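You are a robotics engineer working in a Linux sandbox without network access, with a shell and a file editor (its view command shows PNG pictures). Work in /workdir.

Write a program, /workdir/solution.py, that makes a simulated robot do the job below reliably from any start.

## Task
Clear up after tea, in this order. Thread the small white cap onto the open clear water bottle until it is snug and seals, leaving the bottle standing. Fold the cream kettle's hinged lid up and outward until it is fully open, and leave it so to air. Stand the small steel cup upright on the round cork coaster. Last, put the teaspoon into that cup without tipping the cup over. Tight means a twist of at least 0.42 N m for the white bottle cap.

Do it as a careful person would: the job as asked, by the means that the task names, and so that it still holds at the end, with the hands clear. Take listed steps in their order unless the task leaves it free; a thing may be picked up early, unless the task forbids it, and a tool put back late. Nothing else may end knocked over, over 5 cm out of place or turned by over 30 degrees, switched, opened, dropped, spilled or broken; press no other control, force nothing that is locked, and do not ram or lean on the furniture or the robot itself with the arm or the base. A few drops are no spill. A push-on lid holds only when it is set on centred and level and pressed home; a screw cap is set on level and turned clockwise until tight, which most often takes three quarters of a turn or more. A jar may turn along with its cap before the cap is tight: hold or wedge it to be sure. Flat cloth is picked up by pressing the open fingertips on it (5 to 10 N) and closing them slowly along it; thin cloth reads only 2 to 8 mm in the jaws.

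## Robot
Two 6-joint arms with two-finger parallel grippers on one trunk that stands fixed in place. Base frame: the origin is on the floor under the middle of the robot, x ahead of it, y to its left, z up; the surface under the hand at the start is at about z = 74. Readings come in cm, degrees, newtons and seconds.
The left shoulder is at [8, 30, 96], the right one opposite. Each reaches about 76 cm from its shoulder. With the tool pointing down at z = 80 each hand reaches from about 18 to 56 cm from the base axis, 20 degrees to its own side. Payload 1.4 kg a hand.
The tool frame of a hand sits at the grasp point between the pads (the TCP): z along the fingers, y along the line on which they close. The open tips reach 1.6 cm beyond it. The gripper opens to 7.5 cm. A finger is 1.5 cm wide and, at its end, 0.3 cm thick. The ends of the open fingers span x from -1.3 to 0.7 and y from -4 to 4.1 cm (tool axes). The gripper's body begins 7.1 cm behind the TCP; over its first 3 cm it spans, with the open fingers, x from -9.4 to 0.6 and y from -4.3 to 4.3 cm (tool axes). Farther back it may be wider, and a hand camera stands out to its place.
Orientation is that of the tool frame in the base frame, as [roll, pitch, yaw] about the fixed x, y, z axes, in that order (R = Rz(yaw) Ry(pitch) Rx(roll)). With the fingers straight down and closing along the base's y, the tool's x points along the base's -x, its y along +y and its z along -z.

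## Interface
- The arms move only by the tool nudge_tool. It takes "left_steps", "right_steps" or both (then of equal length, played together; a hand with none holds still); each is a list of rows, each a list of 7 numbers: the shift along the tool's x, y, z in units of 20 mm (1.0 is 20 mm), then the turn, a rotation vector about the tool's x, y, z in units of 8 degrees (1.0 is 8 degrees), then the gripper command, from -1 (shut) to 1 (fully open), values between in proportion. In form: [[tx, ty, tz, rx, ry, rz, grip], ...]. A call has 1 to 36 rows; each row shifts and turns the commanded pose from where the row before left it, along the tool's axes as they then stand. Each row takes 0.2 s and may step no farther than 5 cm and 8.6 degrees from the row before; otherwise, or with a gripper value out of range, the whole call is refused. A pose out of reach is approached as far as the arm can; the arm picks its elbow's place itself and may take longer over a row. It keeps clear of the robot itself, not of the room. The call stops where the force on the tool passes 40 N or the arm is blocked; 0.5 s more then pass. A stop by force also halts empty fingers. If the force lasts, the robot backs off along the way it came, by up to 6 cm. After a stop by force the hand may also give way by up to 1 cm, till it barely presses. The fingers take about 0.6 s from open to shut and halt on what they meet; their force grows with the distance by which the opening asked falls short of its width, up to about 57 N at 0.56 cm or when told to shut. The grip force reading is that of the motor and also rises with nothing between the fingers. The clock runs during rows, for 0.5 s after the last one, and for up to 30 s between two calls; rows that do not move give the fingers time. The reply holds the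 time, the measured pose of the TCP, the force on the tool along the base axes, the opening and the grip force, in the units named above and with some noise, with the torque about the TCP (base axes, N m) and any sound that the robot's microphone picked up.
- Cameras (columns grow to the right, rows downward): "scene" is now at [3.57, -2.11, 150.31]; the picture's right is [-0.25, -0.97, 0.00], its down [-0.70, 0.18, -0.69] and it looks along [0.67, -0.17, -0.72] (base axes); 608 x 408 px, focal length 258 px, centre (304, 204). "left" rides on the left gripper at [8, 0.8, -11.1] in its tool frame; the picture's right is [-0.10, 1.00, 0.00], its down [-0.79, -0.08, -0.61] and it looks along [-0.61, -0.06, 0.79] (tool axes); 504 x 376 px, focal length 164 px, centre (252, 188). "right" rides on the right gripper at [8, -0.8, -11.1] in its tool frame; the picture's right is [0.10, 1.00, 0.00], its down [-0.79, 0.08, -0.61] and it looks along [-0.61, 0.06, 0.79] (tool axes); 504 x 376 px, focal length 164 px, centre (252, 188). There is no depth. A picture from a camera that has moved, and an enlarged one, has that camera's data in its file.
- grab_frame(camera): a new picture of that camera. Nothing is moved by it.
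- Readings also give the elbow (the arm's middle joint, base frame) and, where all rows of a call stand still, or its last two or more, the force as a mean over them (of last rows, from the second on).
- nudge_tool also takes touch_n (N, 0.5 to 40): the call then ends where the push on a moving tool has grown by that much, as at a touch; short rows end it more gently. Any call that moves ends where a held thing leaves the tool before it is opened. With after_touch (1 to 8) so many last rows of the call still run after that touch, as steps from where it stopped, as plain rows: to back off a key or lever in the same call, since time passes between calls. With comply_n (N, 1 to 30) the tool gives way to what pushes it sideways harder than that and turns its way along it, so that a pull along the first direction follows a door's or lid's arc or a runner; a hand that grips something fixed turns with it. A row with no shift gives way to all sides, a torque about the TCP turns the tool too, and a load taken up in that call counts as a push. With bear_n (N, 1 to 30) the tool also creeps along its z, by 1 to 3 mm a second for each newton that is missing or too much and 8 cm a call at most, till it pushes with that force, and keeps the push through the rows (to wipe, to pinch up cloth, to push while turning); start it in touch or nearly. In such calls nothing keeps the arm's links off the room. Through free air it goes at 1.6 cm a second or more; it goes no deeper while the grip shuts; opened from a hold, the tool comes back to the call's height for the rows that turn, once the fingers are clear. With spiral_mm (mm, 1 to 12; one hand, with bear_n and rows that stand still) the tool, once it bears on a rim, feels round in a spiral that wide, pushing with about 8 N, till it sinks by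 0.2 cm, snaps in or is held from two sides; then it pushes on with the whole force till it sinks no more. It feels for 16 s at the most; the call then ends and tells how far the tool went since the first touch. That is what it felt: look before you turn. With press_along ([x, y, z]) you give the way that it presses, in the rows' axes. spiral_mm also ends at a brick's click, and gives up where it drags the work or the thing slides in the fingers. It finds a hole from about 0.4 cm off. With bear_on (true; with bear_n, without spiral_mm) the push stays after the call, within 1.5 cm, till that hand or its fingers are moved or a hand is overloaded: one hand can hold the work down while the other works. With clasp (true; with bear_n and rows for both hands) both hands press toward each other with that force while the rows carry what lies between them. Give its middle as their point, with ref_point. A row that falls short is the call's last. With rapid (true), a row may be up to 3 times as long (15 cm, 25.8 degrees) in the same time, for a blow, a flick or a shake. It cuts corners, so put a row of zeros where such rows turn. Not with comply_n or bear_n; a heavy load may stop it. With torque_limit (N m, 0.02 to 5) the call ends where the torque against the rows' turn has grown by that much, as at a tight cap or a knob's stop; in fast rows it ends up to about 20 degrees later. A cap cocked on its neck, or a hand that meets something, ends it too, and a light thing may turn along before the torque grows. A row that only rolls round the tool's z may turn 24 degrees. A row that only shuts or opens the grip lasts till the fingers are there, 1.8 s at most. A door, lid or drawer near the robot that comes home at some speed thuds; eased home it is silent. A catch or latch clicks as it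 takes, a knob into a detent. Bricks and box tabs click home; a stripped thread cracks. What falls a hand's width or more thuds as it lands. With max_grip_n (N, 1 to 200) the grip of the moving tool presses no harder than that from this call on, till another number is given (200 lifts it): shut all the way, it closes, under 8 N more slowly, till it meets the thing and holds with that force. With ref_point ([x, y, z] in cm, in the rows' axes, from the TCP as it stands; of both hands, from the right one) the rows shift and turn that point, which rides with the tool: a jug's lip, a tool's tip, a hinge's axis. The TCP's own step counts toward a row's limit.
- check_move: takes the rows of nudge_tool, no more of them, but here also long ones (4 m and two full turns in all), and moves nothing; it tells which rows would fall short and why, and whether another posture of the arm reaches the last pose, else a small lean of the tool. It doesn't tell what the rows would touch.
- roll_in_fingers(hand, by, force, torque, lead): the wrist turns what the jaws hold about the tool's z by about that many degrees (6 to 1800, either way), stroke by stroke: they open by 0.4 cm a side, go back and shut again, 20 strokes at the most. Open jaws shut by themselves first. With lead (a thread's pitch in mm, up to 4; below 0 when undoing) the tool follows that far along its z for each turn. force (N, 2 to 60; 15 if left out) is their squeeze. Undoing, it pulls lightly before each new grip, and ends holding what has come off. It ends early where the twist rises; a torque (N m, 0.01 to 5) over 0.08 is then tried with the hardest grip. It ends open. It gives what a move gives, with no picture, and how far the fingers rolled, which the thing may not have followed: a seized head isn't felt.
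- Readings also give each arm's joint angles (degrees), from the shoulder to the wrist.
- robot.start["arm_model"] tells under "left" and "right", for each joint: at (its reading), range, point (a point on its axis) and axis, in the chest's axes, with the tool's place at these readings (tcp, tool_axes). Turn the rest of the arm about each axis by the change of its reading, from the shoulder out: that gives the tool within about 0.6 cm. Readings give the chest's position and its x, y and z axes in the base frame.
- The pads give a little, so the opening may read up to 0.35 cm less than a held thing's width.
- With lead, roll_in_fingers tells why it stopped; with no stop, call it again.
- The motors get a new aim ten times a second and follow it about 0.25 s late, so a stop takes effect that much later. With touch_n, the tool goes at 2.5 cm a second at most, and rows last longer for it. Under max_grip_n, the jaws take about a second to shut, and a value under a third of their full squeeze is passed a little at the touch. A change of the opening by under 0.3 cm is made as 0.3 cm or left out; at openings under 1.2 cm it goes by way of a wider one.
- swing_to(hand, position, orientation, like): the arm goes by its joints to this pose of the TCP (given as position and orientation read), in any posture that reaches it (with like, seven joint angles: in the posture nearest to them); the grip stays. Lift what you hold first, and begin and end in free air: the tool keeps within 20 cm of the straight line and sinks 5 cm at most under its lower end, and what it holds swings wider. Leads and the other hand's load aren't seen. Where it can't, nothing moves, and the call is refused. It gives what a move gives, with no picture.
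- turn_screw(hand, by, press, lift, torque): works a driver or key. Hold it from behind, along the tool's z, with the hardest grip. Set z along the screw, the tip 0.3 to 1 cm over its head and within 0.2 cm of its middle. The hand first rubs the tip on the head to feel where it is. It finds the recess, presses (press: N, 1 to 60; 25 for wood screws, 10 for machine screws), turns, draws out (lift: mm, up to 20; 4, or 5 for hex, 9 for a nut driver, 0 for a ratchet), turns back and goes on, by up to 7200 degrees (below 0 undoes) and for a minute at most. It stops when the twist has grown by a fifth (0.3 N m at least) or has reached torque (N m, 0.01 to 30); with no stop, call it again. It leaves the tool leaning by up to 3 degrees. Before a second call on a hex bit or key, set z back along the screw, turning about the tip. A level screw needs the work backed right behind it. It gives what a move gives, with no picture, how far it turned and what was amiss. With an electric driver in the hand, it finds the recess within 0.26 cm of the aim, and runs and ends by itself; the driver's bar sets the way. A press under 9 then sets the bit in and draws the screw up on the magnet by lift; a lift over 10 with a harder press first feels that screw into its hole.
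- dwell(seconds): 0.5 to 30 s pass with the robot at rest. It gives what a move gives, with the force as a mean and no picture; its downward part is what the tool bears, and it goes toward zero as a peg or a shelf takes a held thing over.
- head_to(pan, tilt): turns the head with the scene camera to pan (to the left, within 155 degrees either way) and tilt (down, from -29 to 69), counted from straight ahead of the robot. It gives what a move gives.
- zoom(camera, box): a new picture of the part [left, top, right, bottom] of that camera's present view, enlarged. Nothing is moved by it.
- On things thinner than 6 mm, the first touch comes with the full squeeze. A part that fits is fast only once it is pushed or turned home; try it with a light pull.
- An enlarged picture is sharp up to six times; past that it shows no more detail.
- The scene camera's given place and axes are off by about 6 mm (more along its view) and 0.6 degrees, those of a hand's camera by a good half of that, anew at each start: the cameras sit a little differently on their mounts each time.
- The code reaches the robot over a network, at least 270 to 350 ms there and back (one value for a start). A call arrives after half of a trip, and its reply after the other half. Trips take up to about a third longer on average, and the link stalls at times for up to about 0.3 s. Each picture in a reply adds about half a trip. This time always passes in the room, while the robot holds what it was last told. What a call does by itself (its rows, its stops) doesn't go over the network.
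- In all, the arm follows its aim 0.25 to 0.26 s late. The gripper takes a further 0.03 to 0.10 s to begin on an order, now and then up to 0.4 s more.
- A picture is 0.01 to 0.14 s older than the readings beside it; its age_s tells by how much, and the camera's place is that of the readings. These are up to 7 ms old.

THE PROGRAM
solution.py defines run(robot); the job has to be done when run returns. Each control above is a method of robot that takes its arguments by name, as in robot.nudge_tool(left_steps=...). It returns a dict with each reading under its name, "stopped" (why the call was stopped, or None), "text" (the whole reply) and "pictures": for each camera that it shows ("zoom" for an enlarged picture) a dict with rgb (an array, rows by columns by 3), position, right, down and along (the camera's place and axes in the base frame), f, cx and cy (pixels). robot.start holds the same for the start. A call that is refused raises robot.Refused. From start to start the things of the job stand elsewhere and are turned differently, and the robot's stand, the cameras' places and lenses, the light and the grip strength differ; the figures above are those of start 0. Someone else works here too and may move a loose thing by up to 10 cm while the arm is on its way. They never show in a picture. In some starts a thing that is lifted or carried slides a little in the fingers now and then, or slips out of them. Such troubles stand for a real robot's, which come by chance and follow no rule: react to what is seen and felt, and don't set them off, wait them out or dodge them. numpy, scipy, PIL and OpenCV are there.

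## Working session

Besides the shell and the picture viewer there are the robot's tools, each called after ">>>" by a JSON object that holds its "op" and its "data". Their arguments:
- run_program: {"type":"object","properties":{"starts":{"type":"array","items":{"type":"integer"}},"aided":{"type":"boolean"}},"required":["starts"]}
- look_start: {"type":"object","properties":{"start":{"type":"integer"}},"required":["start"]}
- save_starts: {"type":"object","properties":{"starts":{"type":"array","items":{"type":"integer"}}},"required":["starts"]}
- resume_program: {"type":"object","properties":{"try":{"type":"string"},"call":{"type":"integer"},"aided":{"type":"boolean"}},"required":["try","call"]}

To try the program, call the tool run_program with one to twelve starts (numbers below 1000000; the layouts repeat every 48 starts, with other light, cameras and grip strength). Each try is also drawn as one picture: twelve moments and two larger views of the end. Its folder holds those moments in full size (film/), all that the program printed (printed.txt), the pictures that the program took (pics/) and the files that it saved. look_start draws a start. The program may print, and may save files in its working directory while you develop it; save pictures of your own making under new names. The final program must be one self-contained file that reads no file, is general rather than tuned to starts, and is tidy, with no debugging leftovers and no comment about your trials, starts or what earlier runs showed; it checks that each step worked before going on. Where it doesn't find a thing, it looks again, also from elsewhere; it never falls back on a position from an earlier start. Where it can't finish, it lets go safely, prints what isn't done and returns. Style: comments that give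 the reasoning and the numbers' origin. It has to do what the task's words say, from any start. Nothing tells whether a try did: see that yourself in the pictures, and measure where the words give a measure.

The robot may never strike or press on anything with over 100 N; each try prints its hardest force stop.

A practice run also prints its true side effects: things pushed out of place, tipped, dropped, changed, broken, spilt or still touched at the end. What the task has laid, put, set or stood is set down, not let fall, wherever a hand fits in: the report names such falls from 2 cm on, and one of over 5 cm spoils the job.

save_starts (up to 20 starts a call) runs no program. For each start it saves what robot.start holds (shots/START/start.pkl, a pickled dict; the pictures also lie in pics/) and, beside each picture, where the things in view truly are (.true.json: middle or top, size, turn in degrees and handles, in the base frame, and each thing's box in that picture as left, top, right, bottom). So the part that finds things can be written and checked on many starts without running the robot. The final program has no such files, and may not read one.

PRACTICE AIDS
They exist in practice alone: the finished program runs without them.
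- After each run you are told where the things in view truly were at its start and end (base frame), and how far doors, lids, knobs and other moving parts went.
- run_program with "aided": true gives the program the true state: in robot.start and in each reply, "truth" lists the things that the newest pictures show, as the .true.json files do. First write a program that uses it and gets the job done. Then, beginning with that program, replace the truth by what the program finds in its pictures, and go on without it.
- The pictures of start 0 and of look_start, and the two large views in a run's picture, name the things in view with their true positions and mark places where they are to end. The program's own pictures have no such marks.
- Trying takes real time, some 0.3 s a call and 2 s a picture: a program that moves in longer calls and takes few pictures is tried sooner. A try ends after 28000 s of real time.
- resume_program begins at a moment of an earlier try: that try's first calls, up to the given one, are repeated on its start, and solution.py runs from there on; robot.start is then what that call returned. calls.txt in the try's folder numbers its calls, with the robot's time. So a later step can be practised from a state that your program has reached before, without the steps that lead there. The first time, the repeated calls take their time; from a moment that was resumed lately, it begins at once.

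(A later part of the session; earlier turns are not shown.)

```bash
cd /workdir && cat dev/src/30_view.py dev/src/40_things.py
```

```text
# ---------------------------------------------------------------------------- pictures

# What a hand covers in a picture (tool axes; a finger's y counts outward from its pad).
FINGER_OUTLINE = np.array([[0.5, -0.15, 1.9], [0.5, 0.55, 1.9], [-1.2, -0.15, 1.6], [-5.5, -0.15, -5.0],
                           [0.7, -0.15, -7.0], [0.7, 3.4, -6.5], [0.7, 3.4, -8.5]])
PALM_OUTLINE = np.array([[x, y, z] for x in (0.7, -9.6) for y in (-6.0, 6.0) for z in (-6.9, -14.0)])


class View:
    """A picture with its camera pose (axes: right, down, along)."""

    def __init__(self, picture):
        self.rgb = np.asarray(picture["rgb"])
        self.f = picture["f"]
        self.centre = np.array([picture["cx"], picture["cy"]])
        axes = np.column_stack([picture["right"], picture["down"], picture["along"]])
        self.given = self.pose = Pose(picture["position"], Rotation.from_matrix(axes).as_matrix())
        self.size = np.array(self.rgb.shape[1::-1])
        self.seen = np.ones(self.rgb.shape[:2], np.float32)  # 0 where the robot is in the way
        # Ratios of the colours don't change in shadow; the 6 tames the grain in dark places.
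        log = np.log(cv2.GaussianBlur(self.rgb.astype(np.float32), (0, 0), 0.7) + 6)
        self.tint = np.dstack([log[..., 0] - log[..., 1], log[..., 1] - log[..., 2], log[..., 1]])
        self.pale = log[..., 2] - log[..., 0]  # every thing of the job is less red than the wood
        reddish = self.tint[(self.tint[..., 0] > 0.6) & (self.tint[..., 2] > 2.8)]
        self.wood_seen = len(reddish) > 5000
        self.wood_tint = np.median(reddish, 0) if self.wood_seen else np.array([0.85, 0.6, 3.7], np.float32)

    def project(self, points, pose=None):
        pose = pose or self.pose
        local = (np.asarray(points) - pose.p) @ pose.R
        pixels = self.centre + self.f * local[..., :2] / np.maximum(local[..., 2:], 0.5)
        return np.where(local[..., 2:] > 0.5, pixels, -1e4)

    def hide_balls(self, middles, radii):
        depth = (middles - self.pose.p) @ self.pose.R[:, 2]
        for pixel, radius, away in zip(self.project(middles), radii, depth):
            if away > 2 * radius and np.abs(pixel).max() < 5000:
                cv2.circle(self.seen, tuple(int(v) for v in pixel), int(1.15 * self.f * radius / away), 0, -1)

    def hide_hull(self, points):
        pixels = self.project(points)
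        pixels = pixels[np.abs(pixels).max(1) < 9000]
        if len(pixels) > 2:
            cv2.fillConvexPoly(self.seen, cv2.convexHull(pixels.astype(np.int32)), 0)

    def hide_hand(self, tool, gap):
        finger = FINGER_OUTLINE + [0, gap / 2, 0]
        for corners in (finger, finger * [1, -1, 1], PALM_OUTLINE):
            self.hide_hull(tool.at(corners))

    def edge_strength(self, pixels, any_edge):
        """How much the picture changes along rows of pixels that lead out of a thing.

        Before the table, only a change toward red counts, which leaves out shadows and glints. With
        `any_edge`, for other backgrounds, each change does, and a strong one little more than a weak one.
        """
        window = np.r_[np.ones(3), 0, -np.ones(3)][None] / 3
        paler, lighter = (cv2.filter2D(sample(image, pixels), -1, window, borderType=cv2.BORDER_REPLICATE)
                          for image in (self.pale, self.tint[..., 2]))
        return 0.4 * np.sqrt(np.hypot(paler, 0.6 * lighter)) if any_edge else paler

    @cached_property
    def colours(self):
        """How well each pixel fits each material, 0 to 1.

        Red, yellow and light are counted from the table's own colour, which takes out the camera's
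        cast. Typical values: cork -0.5, -0.1, 0.8; cream -0.6, -0.3, 0.9; steel -0.7, -0.45, 0.1;
        lid -0.8, -0.5, 0.4; bottle -0.8, -0.55, 1.1; cap -0.8, -0.55, 1.7.
        """
        red, yellow, light = np.moveaxis(self.tint - self.wood_tint, -1, 0)
        wood = ramp(red, -0.45, -0.22)
        grey = ramp(red, -0.4, -0.6) * ramp(yellow, -0.22, -0.38)
        cream = ramp(red, -0.35, -0.5) * ramp(yellow, -0.52, -0.43) * ramp(light, 0.0, 0.4)
        return {"wood": wood, "other": 1 - wood, "grey": grey, "cream": cream, "lid": (1 - wood) * (1 - cream),
                "cork": ramp(red, -0.22, -0.36) * ramp(red, -0.75, -0.62) * ramp(yellow, -0.38, -0.24),
                "dark": grey * ramp(light, 1.3, 0.8),
                "clear": grey * ramp(yellow, -0.35, -0.47) * ramp(light, 0.2, 0.6),
                "white": grey * ramp(light, 0.9, 1.4)}


def sample(image, pixels):
    """The image's values at the pixels (any shape of array), 0 outside it."""
    flat = np.asarray(pixels, np.float32).reshape(-1, 2) - 0.5
    rows = np.pad(flat, ((0, -len(flat) % 512), (0, 0))).reshape(-1, 512, 2)
    values = cv2.remap(np.asarray(image, np.float32), rows, None, cv2.INTER_LINEAR)
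    return values.ravel()[:len(flat)].reshape(np.shape(pixels)[:-1])


def blur(image, sigma):
    return cv2.GaussianBlur(image, (0, 0), sigma)


# The table top as a chart of 2.5 mm cells.
CELL = 0.25
CHART = np.stack(np.meshgrid(np.arange(12, 92, CELL), np.arange(-60, 60, CELL), [TABLE], indexing="ij"), -1)[:, :, 0]


def grain(view, pose=None):
    """The wood grain that a view shows, laid on the chart, and the cells where it shows it."""
    pixels = view.project(CHART, pose)
    bare = cv2.erode((view.colours["wood"] * view.seen > 0.5).astype(np.uint8), np.ones((3, 3), np.uint8))
    shown = (sample(bare, pixels) > 0.99).astype(np.float32)
    light = sample(np.log(view.rgb[..., :2].sum(-1, dtype=np.float32) + 10), pixels)

    def mean(values, sigma):
        return blur(values * shown, sigma) / (blur(shown, sigma) + 1e-4)

    streaks = (mean(light, 0.8) - mean(light, 3.5)) * shown
    return np.clip(streaks / (np.sqrt(mean(streaks ** 2, 6)) + 2e-3), -2.5, 2.5), shown


def match_grain(chart, view, pose, half, reach):
    """Rays of a view's camera and the table points that they show, found by correlating patches of grain."""
    known, known_shown = chart
    streaks, shown = grain(view, pose)
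    box = (2 * half + 1,) * 2
    usable = (cv2.blur(shown, box) > 0.8) & (cv2.blur(known_shown, box) > 0.6)
    edge = half + reach
    rays, points = [], []
    for i, j in np.argwhere(usable[edge:-edge:10, edge:-edge:10]) * 10 + edge:
        fit = cv2.matchTemplate(known[i - edge:i + edge + 1, j - edge:j + edge + 1],
                                streaks[i - half:i + half + 1, j - half:j + half + 1], cv2.TM_CCORR_NORMED)
        a, b = np.unravel_index(fit.argmax(), fit.shape)
        if min(a, b) > 0 and max(a, b) < 2 * reach and fit[a, b] > 0.4:
            tops = [0.5 * (v[0] - v[2]) / min(v[0] - 2 * v[1] + v[2], -1e-6)
                    for v in (fit[a - 1:a + 2, b], fit[a, b - 1:b + 2])]
            rays.append((CHART[i, j] - pose.p) @ pose.R)
            points.append(CHART[i, j] + CELL * np.array([a - reach + tops[0], b - reach + tops[1], 0]))
    return np.reshape(rays, (-1, 3)), np.reshape(points, (-1, 3))


def register(chart, view, rough):
    """A camera's true pose from the grain, with the matches that agree; None if too few do.

    `rough` is for a pose that may be off by several degrees, which is up to 6 cm on the table.
    """
    rounds = [(14, 26, (2.0, 1.0, 0.5))] * rough + [(14, 8, (0.5, 0.2)), (12, 3, (0.1,))]
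    spread = np.array([2, 2, 2, 6, 6, 6]) * (1.0 if rough else 0.25)
    error = np.zeros(6)
    for half, reach, scales in rounds:
        rays, points = match_grain(chart, view, view.pose.corrected(error), half, reach)
        if len(rays) < 25:
            return None

        def misses(e):
            return (on_table(view.pose.corrected(e), rays) - points)[:, :2]

        for scale in scales:
            error = least_squares(lambda e: np.r_[misses(e).ravel(), scale * e / spread], error,
                                  loss="cauchy", f_scale=scale).x
    good = np.linalg.norm(misses(error), axis=1) < 0.15
    if good.sum() < 25 or good.mean() < 0.5:
        return None
    return view.pose.corrected(error), rays[good], points[good]


# ---------------------------------------------------------------------------- things

def ring(radius, z, x=0.0, length=None):
    """Points round a level circle, or round an ellipse with the half `length` along x."""
    return level(np.arange(0, 360, 7.5)) * [length or radius, radius, 0] + [x, 0, z]


def lathe(*profile):
    return np.vstack([ring(radius, z) for radius, z in profile])


def mirrored(*points):
    return np.vstack([points, np.array(points) * [1, -1, 1]])


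class Shape:
    """A thing's look in its own frame (origin under its middle, x along its heading).

    Its outline is that of convex `pieces`; `posts` (x, radius, height) cover it as an obstacle.
    It is searched for by the `colour` that lies `inset` inside the outline of its `mark`.
    """

    def __init__(self, colour, pieces, posts, mark=None, inset=0.5, is_round=True, any_edge=False):
        self.colour, self.pieces, self.posts = colour, pieces, posts
        self.mark, self.inset, self.is_round, self.any_edge = mark or pieces, inset, is_round, any_edge


# All sizes were measured in calibrated close-ups.
BOTTLE_HEIGHT, CAP_HEIGHT, CUP_HEIGHT, CUP_RADIUS, COASTER_HEIGHT = 17.9, 1.7, 5.2, 3.9, 0.6
NECK = lathe((2.0, 15.2), (1.95, BOTTLE_HEIGHT))
BOTTLE = Shape("clear", [lathe((3.15, 0), (3.47, 0.8), (3.52, 12.8), (3.24, 14.0), (2.64, 15.2)), NECK],
               [(0, 3.45, 14.5), (0, 2.2, BOTTLE_HEIGHT + 0.4)])
CAP_SEAT = 16.95  # the height of the cap's lower edge on the start of the thread; tight, it is 0.5 lower
CAPPED_BOTTLE = Shape("clear", BOTTLE.pieces + [lathe((2.18, CAP_SEAT - 0.5), (2.18, CAP_SEAT + 1.2))], BOTTLE.posts)
CAP = Shape("white", [lathe((2.18, 0), (2.18, CAP_HEIGHT))], [(0, 2.2, CAP_HEIGHT)])
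COASTER = Shape("cork", [lathe((5.0, 0), (5.0, COASTER_HEIGHT))], [(0, 5.0, COASTER_HEIGHT)])
# The cup's outer wall mirrors what it stands on, so only its rim and inside show.
CUP = Shape("grey", [ring(CUP_RADIUS, CUP_HEIGHT)], [(0, CUP_RADIUS, CUP_HEIGHT)])
SPOON = Shape("other", [mirrored([-7, 0.3, 0.3], [-6.6, 0.47, 0.3], [-4, 0.42, 0.6]),
                        mirrored([-4, 0.42, 0.6], [2.4, 0.22, 1.2]), ring(1.45, 1.2, 4.65, 2.35)],
              [(-5.5, 1.5, 0.8), (-2.5, 1.5, 1.2), (0.5, 1.5, 1.4), (4.6, 2.4, 1.4)], inset=0.25, is_round=False)
# The kettle heads from its spout to its handle, which is a tube round the given (x, z). Its outline
# runs along its black foot, not the table. Once open, the lid stands before the handle.
KNOB, HINGE = np.array([-1.25, 0, 22.3]), np.array([6.25, 0, 19.9])
HANDLE = np.vstack([lathe((0.4, -1.1), (0.9, -0.7), (1.18, 0), (0.9, 0.7), (0.4, 1.1)) + [x, 0, z]
                    for x, z in ((6.5, 18.5), (9.9, 18.5), (11.7, 17.4), (12.4, 15), (12.6, 7), (11.5, 5.3), (8, 4.4))])
KETTLE = Shape("lid", [lathe((8.0, 1.65), (7.95, 3.0), (6.0, 20.2)), HANDLE],
               [(0, 8.0, 6), (0, 7.5, 13), (0, 6.7, 21), (-6.3, 2.4, 20), (KNOB[0], 1.4, 23.1), (10, 4.0, 20)],
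               mark=[ring(6.0, 20.0), mirrored([-8.2, 0.5, 19.6], [-4.5, 3.9, 19.6]), HANDLE[HANDLE[:, 2] > 16]],
               is_round=False, any_edge=True)
OPEN_KETTLE = Shape("lid", [lathe((8.0, 1.65), (7.95, 3.0), (6.0, 19.4))], KETTLE.posts + [(6.0, 6.0, 31.5)], any_edge=True)

SHAPES = {"kettle": KETTLE, "bottle": BOTTLE, "coaster": COASTER, "cup": CUP, "spoon": SPOON, "cap": CAP}

# The ways in which a thing on the table can be off, each scaled by how far it may be.
SHIFTED_AND_TURNED = np.diag([3.0, 3.0, 0, 0, 0, 20.0])
SHIFTED = SHIFTED_AND_TURNED[:2]


def hulls(view, pieces):
    return [piece[cv2.convexHull(view.project(piece).astype(np.float32), returnPoints=False).ravel()]
            for piece in pieces]


def outline(view, pieces, spacing):
    """Points along the outline that the view has of convex pieces, and the outward normals there."""
    rims = hulls(view, pieces)
    points, normals = [], []
    for rim in rims:
        edges = np.roll(rim, -1, 0) - rim
        across = np.cross(edges, rim - view.pose.p)
        run = np.r_[0, np.cumsum(np.linalg.norm(across, axis=1) / np.linalg.norm(rim - view.pose.p, axis=1))]
        at = np.arange(spacing / 2, run[-1], spacing)
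        k = np.searchsorted(run, at) - 1
        along = rim[k] + edges[k] * ((at - run[k]) / np.diff(run)[k])[:, None]
        outward = across[k] / np.linalg.norm(across[k], axis=1, keepdims=True)
        free = np.ones(len(at), bool)
        for other in rims:
            if other is not rim:
                walls = np.cross(np.roll(other, -1, 0) - other, other - view.pose.p)
                free &= ((along + 0.1 * outward - view.pose.p) @ walls.T > 0).any(1)
        points.append(along[free])
        normals.append(outward[free])
    return np.vstack(points), np.vstack(normals)


class Thing:
    """A shape at a pose. A picture has `shown` a share of its outline, and confirmed the share `fit` of that."""

    def __init__(self, shape, pose, fit=0.0, shown=0.0):
        self.shape, self.pose, self.fit, self.shown = shape, pose, fit, shown

    @property
    def p(self):
        return self.pose.p

    @property
    def is_there(self):
        return self.fit > 0.6 and self.shown > 0.25

    @property
    def is_gone(self):
        """Its place is in plain view, and it isn't there."""
        return self.shown > 0.4 and not self.is_there

    def pieces(self):
        return [self.pose.at(piece) for piece in self.shape.pieces]

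    def points(self):
        return np.vstack(self.pieces())

    def posts(self):
        tops = [(self.pose.at([x, 0, height]), radius) for x, radius, height in self.shape.posts]
        return [(x, y, radius, top) for (x, y, top), radius in tops]

    def hide(self, view):
        """Masks it in a view, so that it isn't taken for the edge of something else."""
        for x, y, radius, top in self.posts():
            view.hide_hull(lathe((radius, self.p[2]), (radius, top)) + [x, y, 0])

    def edges(self, view, reach, any_edge):
        """The outline's visible points and normals, and how far outward the picture has its edge there."""
        points, normals = outline(view, self.pieces(), 0.25)
        steps = np.linspace(-1.5, 1.5, 37) * reach
        pixels = view.project(points[:, None] + steps[:, None] * normals[:, None])
        seen = sample(view.seen, pixels) > 0.99
        drop = view.edge_strength(pixels, any_edge) * cv2.erode(seen.astype(np.uint8), np.ones((1, 7), np.uint8))
        best = (drop * np.exp(-0.25 * (steps / reach) ** 2)).argmax(1)
        near = np.maximum(drop, 0) ** 2 * (np.abs(np.arange(37) - best[:, None]) <= 3)
        offset = near @ steps / (near.sum(1) + 1e-9)
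        shown = seen[:, 14:23].all(1)
        return points[shown], normals[shown], np.where(drop.max(1) > 0.12, offset, 9.0)[shown], shown.mean()

    def fitted(self, view, ways=None, reach=1.0, any_edge=False):
        """The thing moved along `ways` till its outline lies on edges of the view, sought within about `reach`."""
        if ways is None:
            ways = SHIFTED if self.shape.is_round else SHIFTED_AND_TURNED
        thing, amounts = self, np.zeros(len(ways))
        for reach in np.maximum(reach * np.array([1, 1, 0.6, 0.4, 0.25, 0.25]), 0.25):
            points, normals, offsets, shown = thing.edges(view, reach, any_edge or self.shape.any_edge)
            slopes = np.hstack([normals, np.radians(np.cross(points - thing.p, normals))]) @ ways.T
            change = np.zeros(len(ways))
            for scale in reach * np.array([1.5, 0.8, 0.4, 0.25, 0.25]):
                weights = (offsets < 9) / (1 + ((offsets - slopes @ change) / scale) ** 2) ** 2 / 0.15 ** 2
                change = np.linalg.solve(slopes.T * weights @ slopes + np.eye(len(ways)),
                                         slopes.T * weights @ offsets - amounts)
            amounts += change
            agree = np.abs(offsets - slopes @ change) < 0.15
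            thing = Thing(self.shape, self.pose.corrected(amounts @ ways), agree.sum() / max(len(agree), 20), shown)
        return thing


def scan(view, shape, spots, count=3):
    """The likeliest few places for a shape among the spots: its colour inside its outline, none outside."""
    colour = view.colours[shape.colour]
    spots = spots[(np.abs(view.project(spots) / view.size - 0.5) < 0.6).all(1)]
    spots = spots[(spots - view.pose.p + 24 * UP * (shape is KETTLE)) @ view.pose.R[:, 2] > 8]
    if not len(spots):
        return []
    middle = spots.mean(0)
    facing = bearing(middle - view.pose.p)
    points, normals = outline(view, [Pose(middle, about(2, facing)).at(piece) for piece in shape.mark], 0.8)
    inner, outer = ((points + way * normals - middle) @ about(2, facing) for way in (-shape.inset, 0.6))
    core = view.project(spots + inner[:, 2].mean() * UP)
    spots = spots[sample(colour, core) + 1 - sample(view.seen, core) > 0.3]
    turns = [0] if shape.is_round else np.arange(0, 360, 6.0)
    scores = np.zeros((len(turns), len(spots)))
    for k, turn in enumerate(turns if len(spots) else []):
        poses = Pose(spots[:, None], about(2, bearing(spots - view.pose.p) + turn)[:, None])
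        inside, outside = view.project(poses.at(inner)), view.project(poses.at(outer))
        seen = sample(view.seen, inside) * sample(view.seen, outside)
        contrast = sample(colour, inside) - sample(colour, outside)
        scores[k] = (contrast * seen).sum(1) / np.maximum(seen.sum(1), 0.7 * len(inner))
    best = []
    while len(best) < count and scores.size and scores.max() > 0.15:
        k, n = np.unravel_index(scores.argmax(), scores.shape)
        heading = bearing(spots[n] - view.pose.p) + turns[k]
        best.append(Thing(shape, Pose(spots[n], about(2, heading)), scores[k, n]))
        scores[:, np.linalg.norm(spots - spots[n], axis=1) < 3] = 0
    return best
```

```bash
cd /workdir && cat dev/src/50_hand.py dev/src/60_rig.py
```

```text
# ---------------------------------------------------------------------------- one arm

class Setback(Exception):
    """An attempt didn't work; the step looks again and starts over."""


# What parts an arm from its readings: six joint offsets, the shift and tilt of its base, the wrist's
# sag at a level hand, and the shift and turn of its camera. The spreads follow the robot's data.
ERROR_USUAL = np.r_[np.zeros(11), 0.5, np.zeros(6)]
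ERROR_SPREAD = np.array([1, 1, 1, 3, 3, 3, 0.8, 0.8, 0.2, 0.8, 0.8, 0.15, 0.3, 0.3, 0.3, 0.35, 0.35, 0.35])
# Measured on the joints: the lag (degrees) at which each begins to move, and its stiffness (N m a degree).
FRICTION = np.array([0.2, 0.6, 0.42, 0.38, 0.27, 0.27])
STIFFNESS = np.array([1.4, 1.4, 1.4, 0.18, 0.18, 0.18])


class Load:
    """A thing in the fingers: its pose in the tool's frame, where it was taken, and how wide it is there."""

    def __init__(self, name, held, home, width):
        self.name, self.held, self.home, self.width = name, held, home, width
        self.shape = SHAPES[name]

    def balls(self):
        return np.array([[*self.held.at([x, 0, height / 2]), radius] for x, radius, height in self.shape.posts])

    def upright(self, place, heading):
        """The tool's pose, with this heading, that has the thing stand at `place`."""
        tool = self.held.inverse()
        return Pose(place, about(2, heading - heading_of(tool.R))) @ tool


class Arm:
    """Moves one arm in true coordinates, that is, with its calibrated errors taken out."""

    def __init__(self, rig, hand):
        self.rig, self.hand = rig, hand
        self.errors = ERROR_USUAL.copy()
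        self.mount = self.read.inverse() @ View(rig.readings["pictures"][hand]).given
        self.sightings = []  # joint angles, rays and table points of each registered picture
        self.command, self.grip = self.read, 1.0
        self.engaged = False  # the fingers are on or round something
        self.load = None
        self.random = np.random.default_rng(0)

    @property
    def read(self):
        angles = self.rig.readings[self.hand + "_orientation"]
        return Pose(self.rig.readings[self.hand + "_position"],
                    Rotation.from_euler("xyz", angles, degrees=True).as_matrix())

    @property
    def q(self):
        return inverse(self.hand, self.read)

    @property
    def pose(self):
        return self.true_pose(self.q)

    @property
    def gap(self):
        return self.rig.readings[self.hand + "_finger_gap"]

    @property
    def torque(self):
        return self.rig.readings[self.hand + "_ft_torque"]

    def base(self, errors):
        R = turned([errors[9], errors[10], 0])
        return Pose(ARM_BASE[self.hand] + errors[6:9] - R @ ARM_BASE[self.hand], R)

    @staticmethod
    def offsets(q, errors):
        sag = errors[11] * np.sin(np.radians(q[..., 1:4].sum(-1, keepdims=True)))
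        return errors[:6] + sag * np.eye(6)[3]

    def true_pose(self, q, errors=None):
        errors = self.errors if errors is None else errors
        return self.base(errors) @ forward(self.hand, q + self.offsets(q, errors))

    def camera(self, q, errors=None):
        errors = self.errors if errors is None else errors
        return self.true_pose(q, errors) @ self.mount.corrected(errors[12:])

    def joints(self, pose):
        """The joint readings at which the tool truly has this pose."""
        q = inverse(self.hand, self.base(self.errors).inverse() @ pose)
        return q - self.offsets(q, self.errors)

    def slack(self, q):
        """Room to the ends of the joints' ranges, for the motors and for the links alike."""
        return np.minimum(slack(q), slack(q + self.offsets(q, self.errors)))

    def balls(self, q=None, gap=None):
        q = self.q if q is None else q
        middles, radii = arm_balls(self.hand, q + self.offsets(q, self.errors), self.gap if gap is None else gap,
                                   self.load and self.load.balls())
        return self.base(self.errors).at(middles), radii

    def room(self, q, gap=None, but=(), touch=(), other_arm=None):
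        """Clearance of the arm at joint angles q from the table, the robot itself and the known things.

        Things named in `but` don't count; those in `touch`, and the "table", don't count for the fingers.
        """
        middles, radii = self.balls(q, gap)
        is_finger = np.arange(len(radii)) < FINGER_COUNT
        gaps = {name: gap_to_posts(middles, thing.posts()) for name, thing in self.rig.things.items() if name not in but}
        gaps["table"], gaps["trunk"] = middles[..., 2] - TABLE, gap_to_trunk(middles)
        gaps["arm"] = gap_to_balls(middles, *(other_arm or self.rig.arms[OTHER[self.hand]].balls()))
        return np.min([gap - radii + 3.0 * is_finger * (name in touch) for name, gap in gaps.items()], 0).min(-1)

    def margin(self, poses, **how):
        """How safe true poses are, in cm of room; past 2 degrees left in a joint, 2 more count as 1 cm."""
        q = self.joints(poses)
        return np.minimum(self.room(q, **how), self.slack(q) / 2 - 1)

    def follow(self, way, push=None, **options):
        """Takes the joints through the readings `way`, a row each; returns why it was stopped, or None.

        Each joint's command runs ahead of it by its friction, and by what it takes to `push`.
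        """
        last, commands = self.q, []
        lead = np.clip(inverse(self.hand, self.command) - last, -FRICTION, FRICTION)
        for q in way:
            lead, last = np.clip(lead + 8 * (q - last), -FRICTION, FRICTION), q
            commands.append(forward(self.hand, q + lead + (0 if push is None else self.give(q, push))))
        return self.send(commands, **options)

    def send(self, commands, **options):
        """Plays commanded poses as rows; returns why it was stopped, or None."""
        longer = 3 if options.get("rapid") else 1
        path = between_poses([self.command] + commands, 4.7 * longer, 8.2 * longer)
        for first in range(0, len(path) - 1, 36):
            part = path[first:first + 37]
            rows = [[*(a.R.T @ (b.p - a.p) / 2).tolist(), *(turn_of(a.R.T @ b.R) / 8).tolist(), self.grip]
                    for a, b in zip(part, part[1:])]
            reply = self.rig.call("nudge_tool", **{self.hand + "_steps": rows}, **options)
            stopped, self.command = reply["stopped"], part[-1]
            if stopped or "out of reach" in reply["text"]:
                for arm in self.rig.arms.values() if stopped else [self]:  # a stop cuts both arms' commands short
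                    arm.rest()
            self.feel_load(stopped)
            if stopped:
                return stopped
        return None

    def rest(self):
        """Makes the command known again, as rows only add to it: a swing to the present pose sets it outright."""
        now = self.rig.call("dwell", seconds=0.5)
        self.command = self.read
        with suppress(Setback):
            self.rig.call("swing_to", hand=self.hand, position=now[self.hand + "_position"],
                          orientation=now[self.hand + "_orientation"], like=now[self.hand + "_joint angles"])

    def give(self, q, push):
        """How far the joints give under a force (N) and a torque (N m) of the tool, in base axes."""
        here = forward(self.hand, q)
        slopes = np.array([here.error_to(forward(self.hand, q + 0.1 * step)) * 10 for step in np.eye(6)])
        return slopes @ (np.asarray(push) * np.repeat([np.degrees(0.01), 1], 3)) / STIFFNESS

    def pushing(self, q, force):
        """The command that makes the tool, held at joint angles q, push with this force."""
        return forward(self.hand, q + self.give(q, np.r_[force, 0, 0, 0]))

    def slide(self, *poses, step=1.5, turn=5.0, **options):
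        """Straight through true poses, by at most `step` cm and `turn` degrees in 0.2 s."""
        return self.follow([self.joints(pose) for pose in between_poses([self.pose, *poses], step, turn)[1:]], **options)

    def glide(self, way):
        """Follows a way through free air. There, how the joints lag shows where the command truly lies."""
        before = way[-2] if len(way) > 1 else self.q
        if self.follow(way) or self.pose.distance(self.true_pose(way[-1])) > 2:
            self.rest()
            raise Setback(f"the {self.hand} hand was held up on its way")
        lead = inverse(self.hand, self.command) - self.q
        moving = (np.abs(way[-1] - before) > 0.3) & (np.abs(self.q - before) > 0.15)
        lead = np.where(moving, (lead + FRICTION * np.sign(way[-1] - before)) / 2, lead)
        self.command = forward(self.hand, self.q + np.clip(lead, -FRICTION - 0.2, FRICTION + 0.2))

    def reach(self, pose, within=0.15, step=1.5):
        """Straight through free air to a true pose.

        The motors scatter by about 1 mm, and by twice that in height, so it may take tries.
        """
        for _ in range(6):
            self.glide([self.joints(on) for on in between_poses([self.pose, pose], step, 5.0)[1:]])
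            if np.linalg.norm(self.pose.error_to(pose) * [1, 1, 0.5, 0.08, 0.08, 0.08]) < within:
                break

    def jaws(self, gap, squeeze=None):
        """Sets the opening; with `squeeze` (N) the jaws shut and hold with that force."""
        self.grip = float(np.clip(2 * gap / OPEN - 1, -1, 1))
        options = {} if squeeze is None else {"max_grip_n": squeeze}
        self.rig.call("nudge_tool", **{self.hand + "_steps": [[0.0] * 6 + [self.grip]]}, **options)

    def let_go(self, gap):
        self.slide(self.pose)  # takes the strain out of the joints, which would else fling the thing
        self.jaws(gap)

    def withdraw(self, gap=None):
        """Opens to `gap`, if it is given, and backs off along the fingers till they are clear."""
        self.load = None
        if gap is not None:
            self.let_go(gap)
        self.engaged = False
        self.slide(self.pose.shifted(-7 * self.pose.R[:, 2]), step=1.0)

    def feel_load(self, stopped):
        """Notices a load that has slipped out. Till it is seen again, it is taken to lie below the hand."""
        if self.load and (self.gap < self.load.width / 2 or "left the tool" in (stopped or "")):
            load, self.load = self.load, None
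            pose = self.pose @ load.held
            self.rig.things[load.name] = Thing(load.shape, Pose([*pose.p[:2], TABLE], about(2, heading_of(pose.R))))
            raise Setback(f"the {load.name} slipped out of the fingers")

    def route(self, goal):
        """Joint angles along a clear way to the joint angles `goal`, or None.

        The way is the shortest through a cloud of random postures, whose links are checked only
        as they are needed. It keeps 2.5 cm clear, less near an end that has less.
        """
        ends = np.array([self.q, goal])
        end_room, end_points = self.room(ends), self.true_pose(ends).p

        def clear(q):
            away = np.linalg.norm(self.true_pose(q).p[:, None] - end_points, axis=-1)
            return self.room(q) >= np.minimum(2.5, (end_room - 0.25 + 0.15 * away).min(-1))

        def between(a, b):
            return np.linspace(a, b, int(np.abs(b - a).max() / 2.5) + 2)

        if clear(between(*ends)).all():
            return between(*ends)
        for spread, count in ((1.0, 300), (2.0, 900)):
            share = np.clip(self.random.uniform(-0.3, 1.3, (count, 1)), 0, 1)
            cloud = ends[0] + share * (ends[1] - ends[0])
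            cloud += spread * self.random.normal(0, [12, 16, 16, 16, 10, 15], (count, 6)) * self.random.uniform(0.2, 1, (count, 1))
            tips = self.true_pose(cloud).p
            # Over the part of the table whose things are known, and not toward the robot's own trunk.
            fit = (self.slack(cloud) > 2) & (tips[:, 0] > 20) & (np.abs(tips[:, 1]) < 45) & clear(cloud)
            nodes = np.vstack([ends, cloud[fit]])
            cost = np.linalg.norm((nodes[:, None] - nodes) * [1, 1, 0.7, 0.5, 0.4, 0.25], axis=-1) ** 1.15
            checked = set()
            for _ in range(400):
                length, before = dijkstra(cost, indices=1, return_predecessors=True)
                if not np.isfinite(length[0]):
                    break
                way = [0]
                while way[-1] != 1:
                    way.append(before[way[-1]])
                legs = list(zip(way, way[1:]))
                blocked = [leg for leg in legs if leg not in checked and not clear(between(*nodes[list(leg)])).all()]
                if not blocked:
                    return np.vstack([between(*nodes[list(leg)]) for leg in legs])
                checked.update(legs)
                for a, b in blocked:
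                    cost[a, b] = cost[b, a] = 0
        return None

    def travel(self, pose, step=3.0):
        """Goes to a pose in free air, round whatever is in the way."""
        way = self.route(self.joints(pose))
        if way is None:
            raise Setback(f"no clear way for the {self.hand} hand")
        path, kept = forward(self.hand, way), [0]
        for k in range(1, len(way) - 1):
            if path[kept[-1]].distance(path[k + 1], per_degree=step / 7) > step:
                kept.append(k)
        self.glide(way[kept[1:] + [len(way) - 1]])
        if self.pose.distance(pose) > 0.4:
            self.reach(pose, within=0.4)

    def park(self):
        """Back and outward, where the arm hides nothing on the table from the head."""
        pose = Pose([27, 38 * SIDE[self.hand], 97], aim(15 * SIDE[self.hand]))
        if self.pose.distance(pose) > 3:
            self.travel(pose)

    def grain_misses(self, errors, ground=None):
        """How far, under these errors, the registered pictures' grain lies from where it belongs."""
        cameras = self.camera(np.array([seen[0] for seen in self.sightings]), errors)
        misses = []
        for k, (_, rays, points) in enumerate(self.sightings):
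            points = points if ground is None else ground(points)
            # The angle is what is measured: 1 mm at 20 cm is about what the model leaves over.
            scale = 0.005 * np.linalg.norm(points - cameras.p[k], axis=1, keepdims=True) + 0.1
            misses.append(((on_table(cameras[k], rays) - points)[:, :2] / scale).ravel())
        return misses

    def refit(self):
        """Fits the errors to all registered pictures; the newest, nearest to the work, counts most."""
        def misses(errors):
            *older, newest = self.grain_misses(errors)
            return np.concatenate(older + [2.5 * newest, (errors - ERROR_USUAL) / ERROR_SPREAD])

        self.errors = least_squares(misses, self.errors, x_scale=ERROR_SPREAD, max_nfev=6).x


# ---------------------------------------------------------------------------- the whole robot

class Rig:
    """The robot, its calibration and what it knows of the table."""

    def __init__(self, robot):
        self.robot, self.readings = robot, robot.start
        self.things = {}  # where each thing that stands free was last seen
        self.cap = "off"  # then "on" the bottle's neck, then "tight"
        self.cap_turn = 0.0  # how far it has been screwed on
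        self.arms = {hand: Arm(self, hand) for hand in SIDE}
        self.head_error = np.zeros(6)
        self.whole = {}  # the newest whole picture of each camera
        self.chart = None

    def call(self, name, **arguments):
        try:
            reply = getattr(self.robot, name)(**arguments)
        except self.robot.Refused as refusal:
            raise Setback(f"the robot refused {name}: {refusal}") from refusal
        if "left_position" in reply:
            self.readings = reply
        return reply

    def picture(self, camera, box=None):
        """A new view with its true pose, and with the arms masked."""
        if box is None:
            view = self.whole[camera] = View(self.call("grab_frame", camera=camera)["pictures"][camera])
        else:
            view = View(self.call("zoom", camera=camera, box=[float(edge) for edge in box])["pictures"]["zoom"])
            view.wood_tint = view.wood_tint if view.wood_seen else self.whole[camera].wood_tint
        if camera == "scene":
            view.pose = view.given.corrected(self.head_error)
        else:
            view.pose = self.arms[camera].camera(self.arms[camera].q)
        for hand, arm in self.arms.items():
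            view.hide_hand(arm.pose, arm.gap)
            if hand != camera:
                view.hide_balls(*arm.balls())
        return view

    def close_up(self, camera, points, margin=1.0):
        """A view enlarged so that it holds the points with `margin` cm to spare."""
        whole = self.whole[camera]
        pose = whole.pose if camera == "scene" else self.arms[camera].camera(self.arms[camera].q)
        points = np.reshape(points, (-1, 3))
        pixels = whole.project(points, pose)
        spare = margin * whole.f / max(((points - pose.p) @ pose.R[:, 2]).min(), 5)
        low, high = pixels.min(0) - spare, pixels.max(0) + spare
        size = whole.size * np.clip(((high - low) / whole.size).max(), 1 / 6, 1)
        corner = np.clip((low + high - size) / 2, 0, whole.size - size)
        return self.picture(camera, [*corner, *(corner + size)])

    def sight(self, arm, rough=False):
        """A whole picture from a free hand, whose grain also refines that arm's calibration."""
        view = self.picture(arm.hand)
        found = register(self.chart, view, rough)
        if found and (rough or np.linalg.norm(view.pose.error_to(found[0])[:3]) < 1.5):
            some = np.linspace(0, len(found[1]) - 1, min(40, len(found[1]) // 2)).astype(int)
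            arm.sightings.append((arm.q, found[1][some], found[2][some]))
            arm.refit()
            view.pose = arm.camera(arm.q)
        return view

    def draw_chart(self, views):
        """Merges the grain in the head's views; sharper views count more."""
        layers = [(*grain(view), view.f ** 2) for view in views]
        weight = sum(shown * sharp for _, shown, sharp in layers)
        merged = sum(streaks * shown * sharp for streaks, shown, sharp in layers) / (weight + 1)
        self.chart = merged.astype(np.float32), (weight > 0).astype(np.float32)

    def calibrate(self):
        """Finds the errors of both arms and of the head's camera.

        The table's grain is the target: the head charts it, and the hands look at it from postures
        that work all joints. These lie above the bottle's height and short of the kettle.
        """
        for arm in self.arms.values():
            arm.sightings.clear()
            arm.slide(arm.pose.shifted((98 - arm.pose.p[2]) * UP))
            arm.park()
        self.call("head_to", pan=0, tilt=55)
        self.picture("scene")
        views = [self.close_up("scene", [[18, y, TABLE], [18, y + 45, TABLE], [80, y + 22, TABLE]]) for y in (-45, 0)]
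        self.draw_chart(views)
        for hand, arm in self.arms.items():
            side = SIDE[hand]
            self.sight(arm, rough=True)
            for x, y, z, heading, lean, bank in ((36, 24, 98, 65, 0, 0), (45, 22, 101, -5, 42, 0),
                                                 (43, 2, 100, -35, 22, 0), (30, 4, 98, -60, 5, 20),
                                                 (34, 16, 98, -100, 0, 0), (26, 24, 98, -20, 5, -22)):
                arm.travel(Pose([x, y * side, z], aim(heading * side, lean, bank * side)))
                self.sight(arm, rough=True)
            arm.park()
            if len(arm.sightings) < 3:
                raise Setback(f"the {hand} hand's camera shows too little of the table")
        head, arms = views[0].pose, list(self.arms.values())

        def ground(head_error):
            """Where charted points truly lie, if the head's camera is off by so much."""
            return lambda points: on_table(head.corrected(head_error), (points - head.p) @ head.R)

        def misses(x):
            parts = [x[:6] / 0.6]
            for arm, errors in zip(arms, x[6:].reshape(2, -1)):
                parts += arm.grain_misses(errors, ground(x[:6])) + [(errors - ERROR_USUAL) / ERROR_SPREAD]
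            return np.concatenate(parts)

        x = least_squares(misses, np.concatenate([np.zeros(6)] + [arm.errors for arm in arms]), max_nfev=10).x
        for arm, errors in zip(arms, x[6:].reshape(2, -1)):
            arm.errors = errors
            arm.sightings = [(q, rays, ground(x[:6])(points)) for q, rays, points in arm.sightings]
        self.head_error = x[:6]
        for view in views + [self.whole["scene"]]:
            view.pose = view.given.corrected(self.head_error)
        self.draw_chart(views)
```

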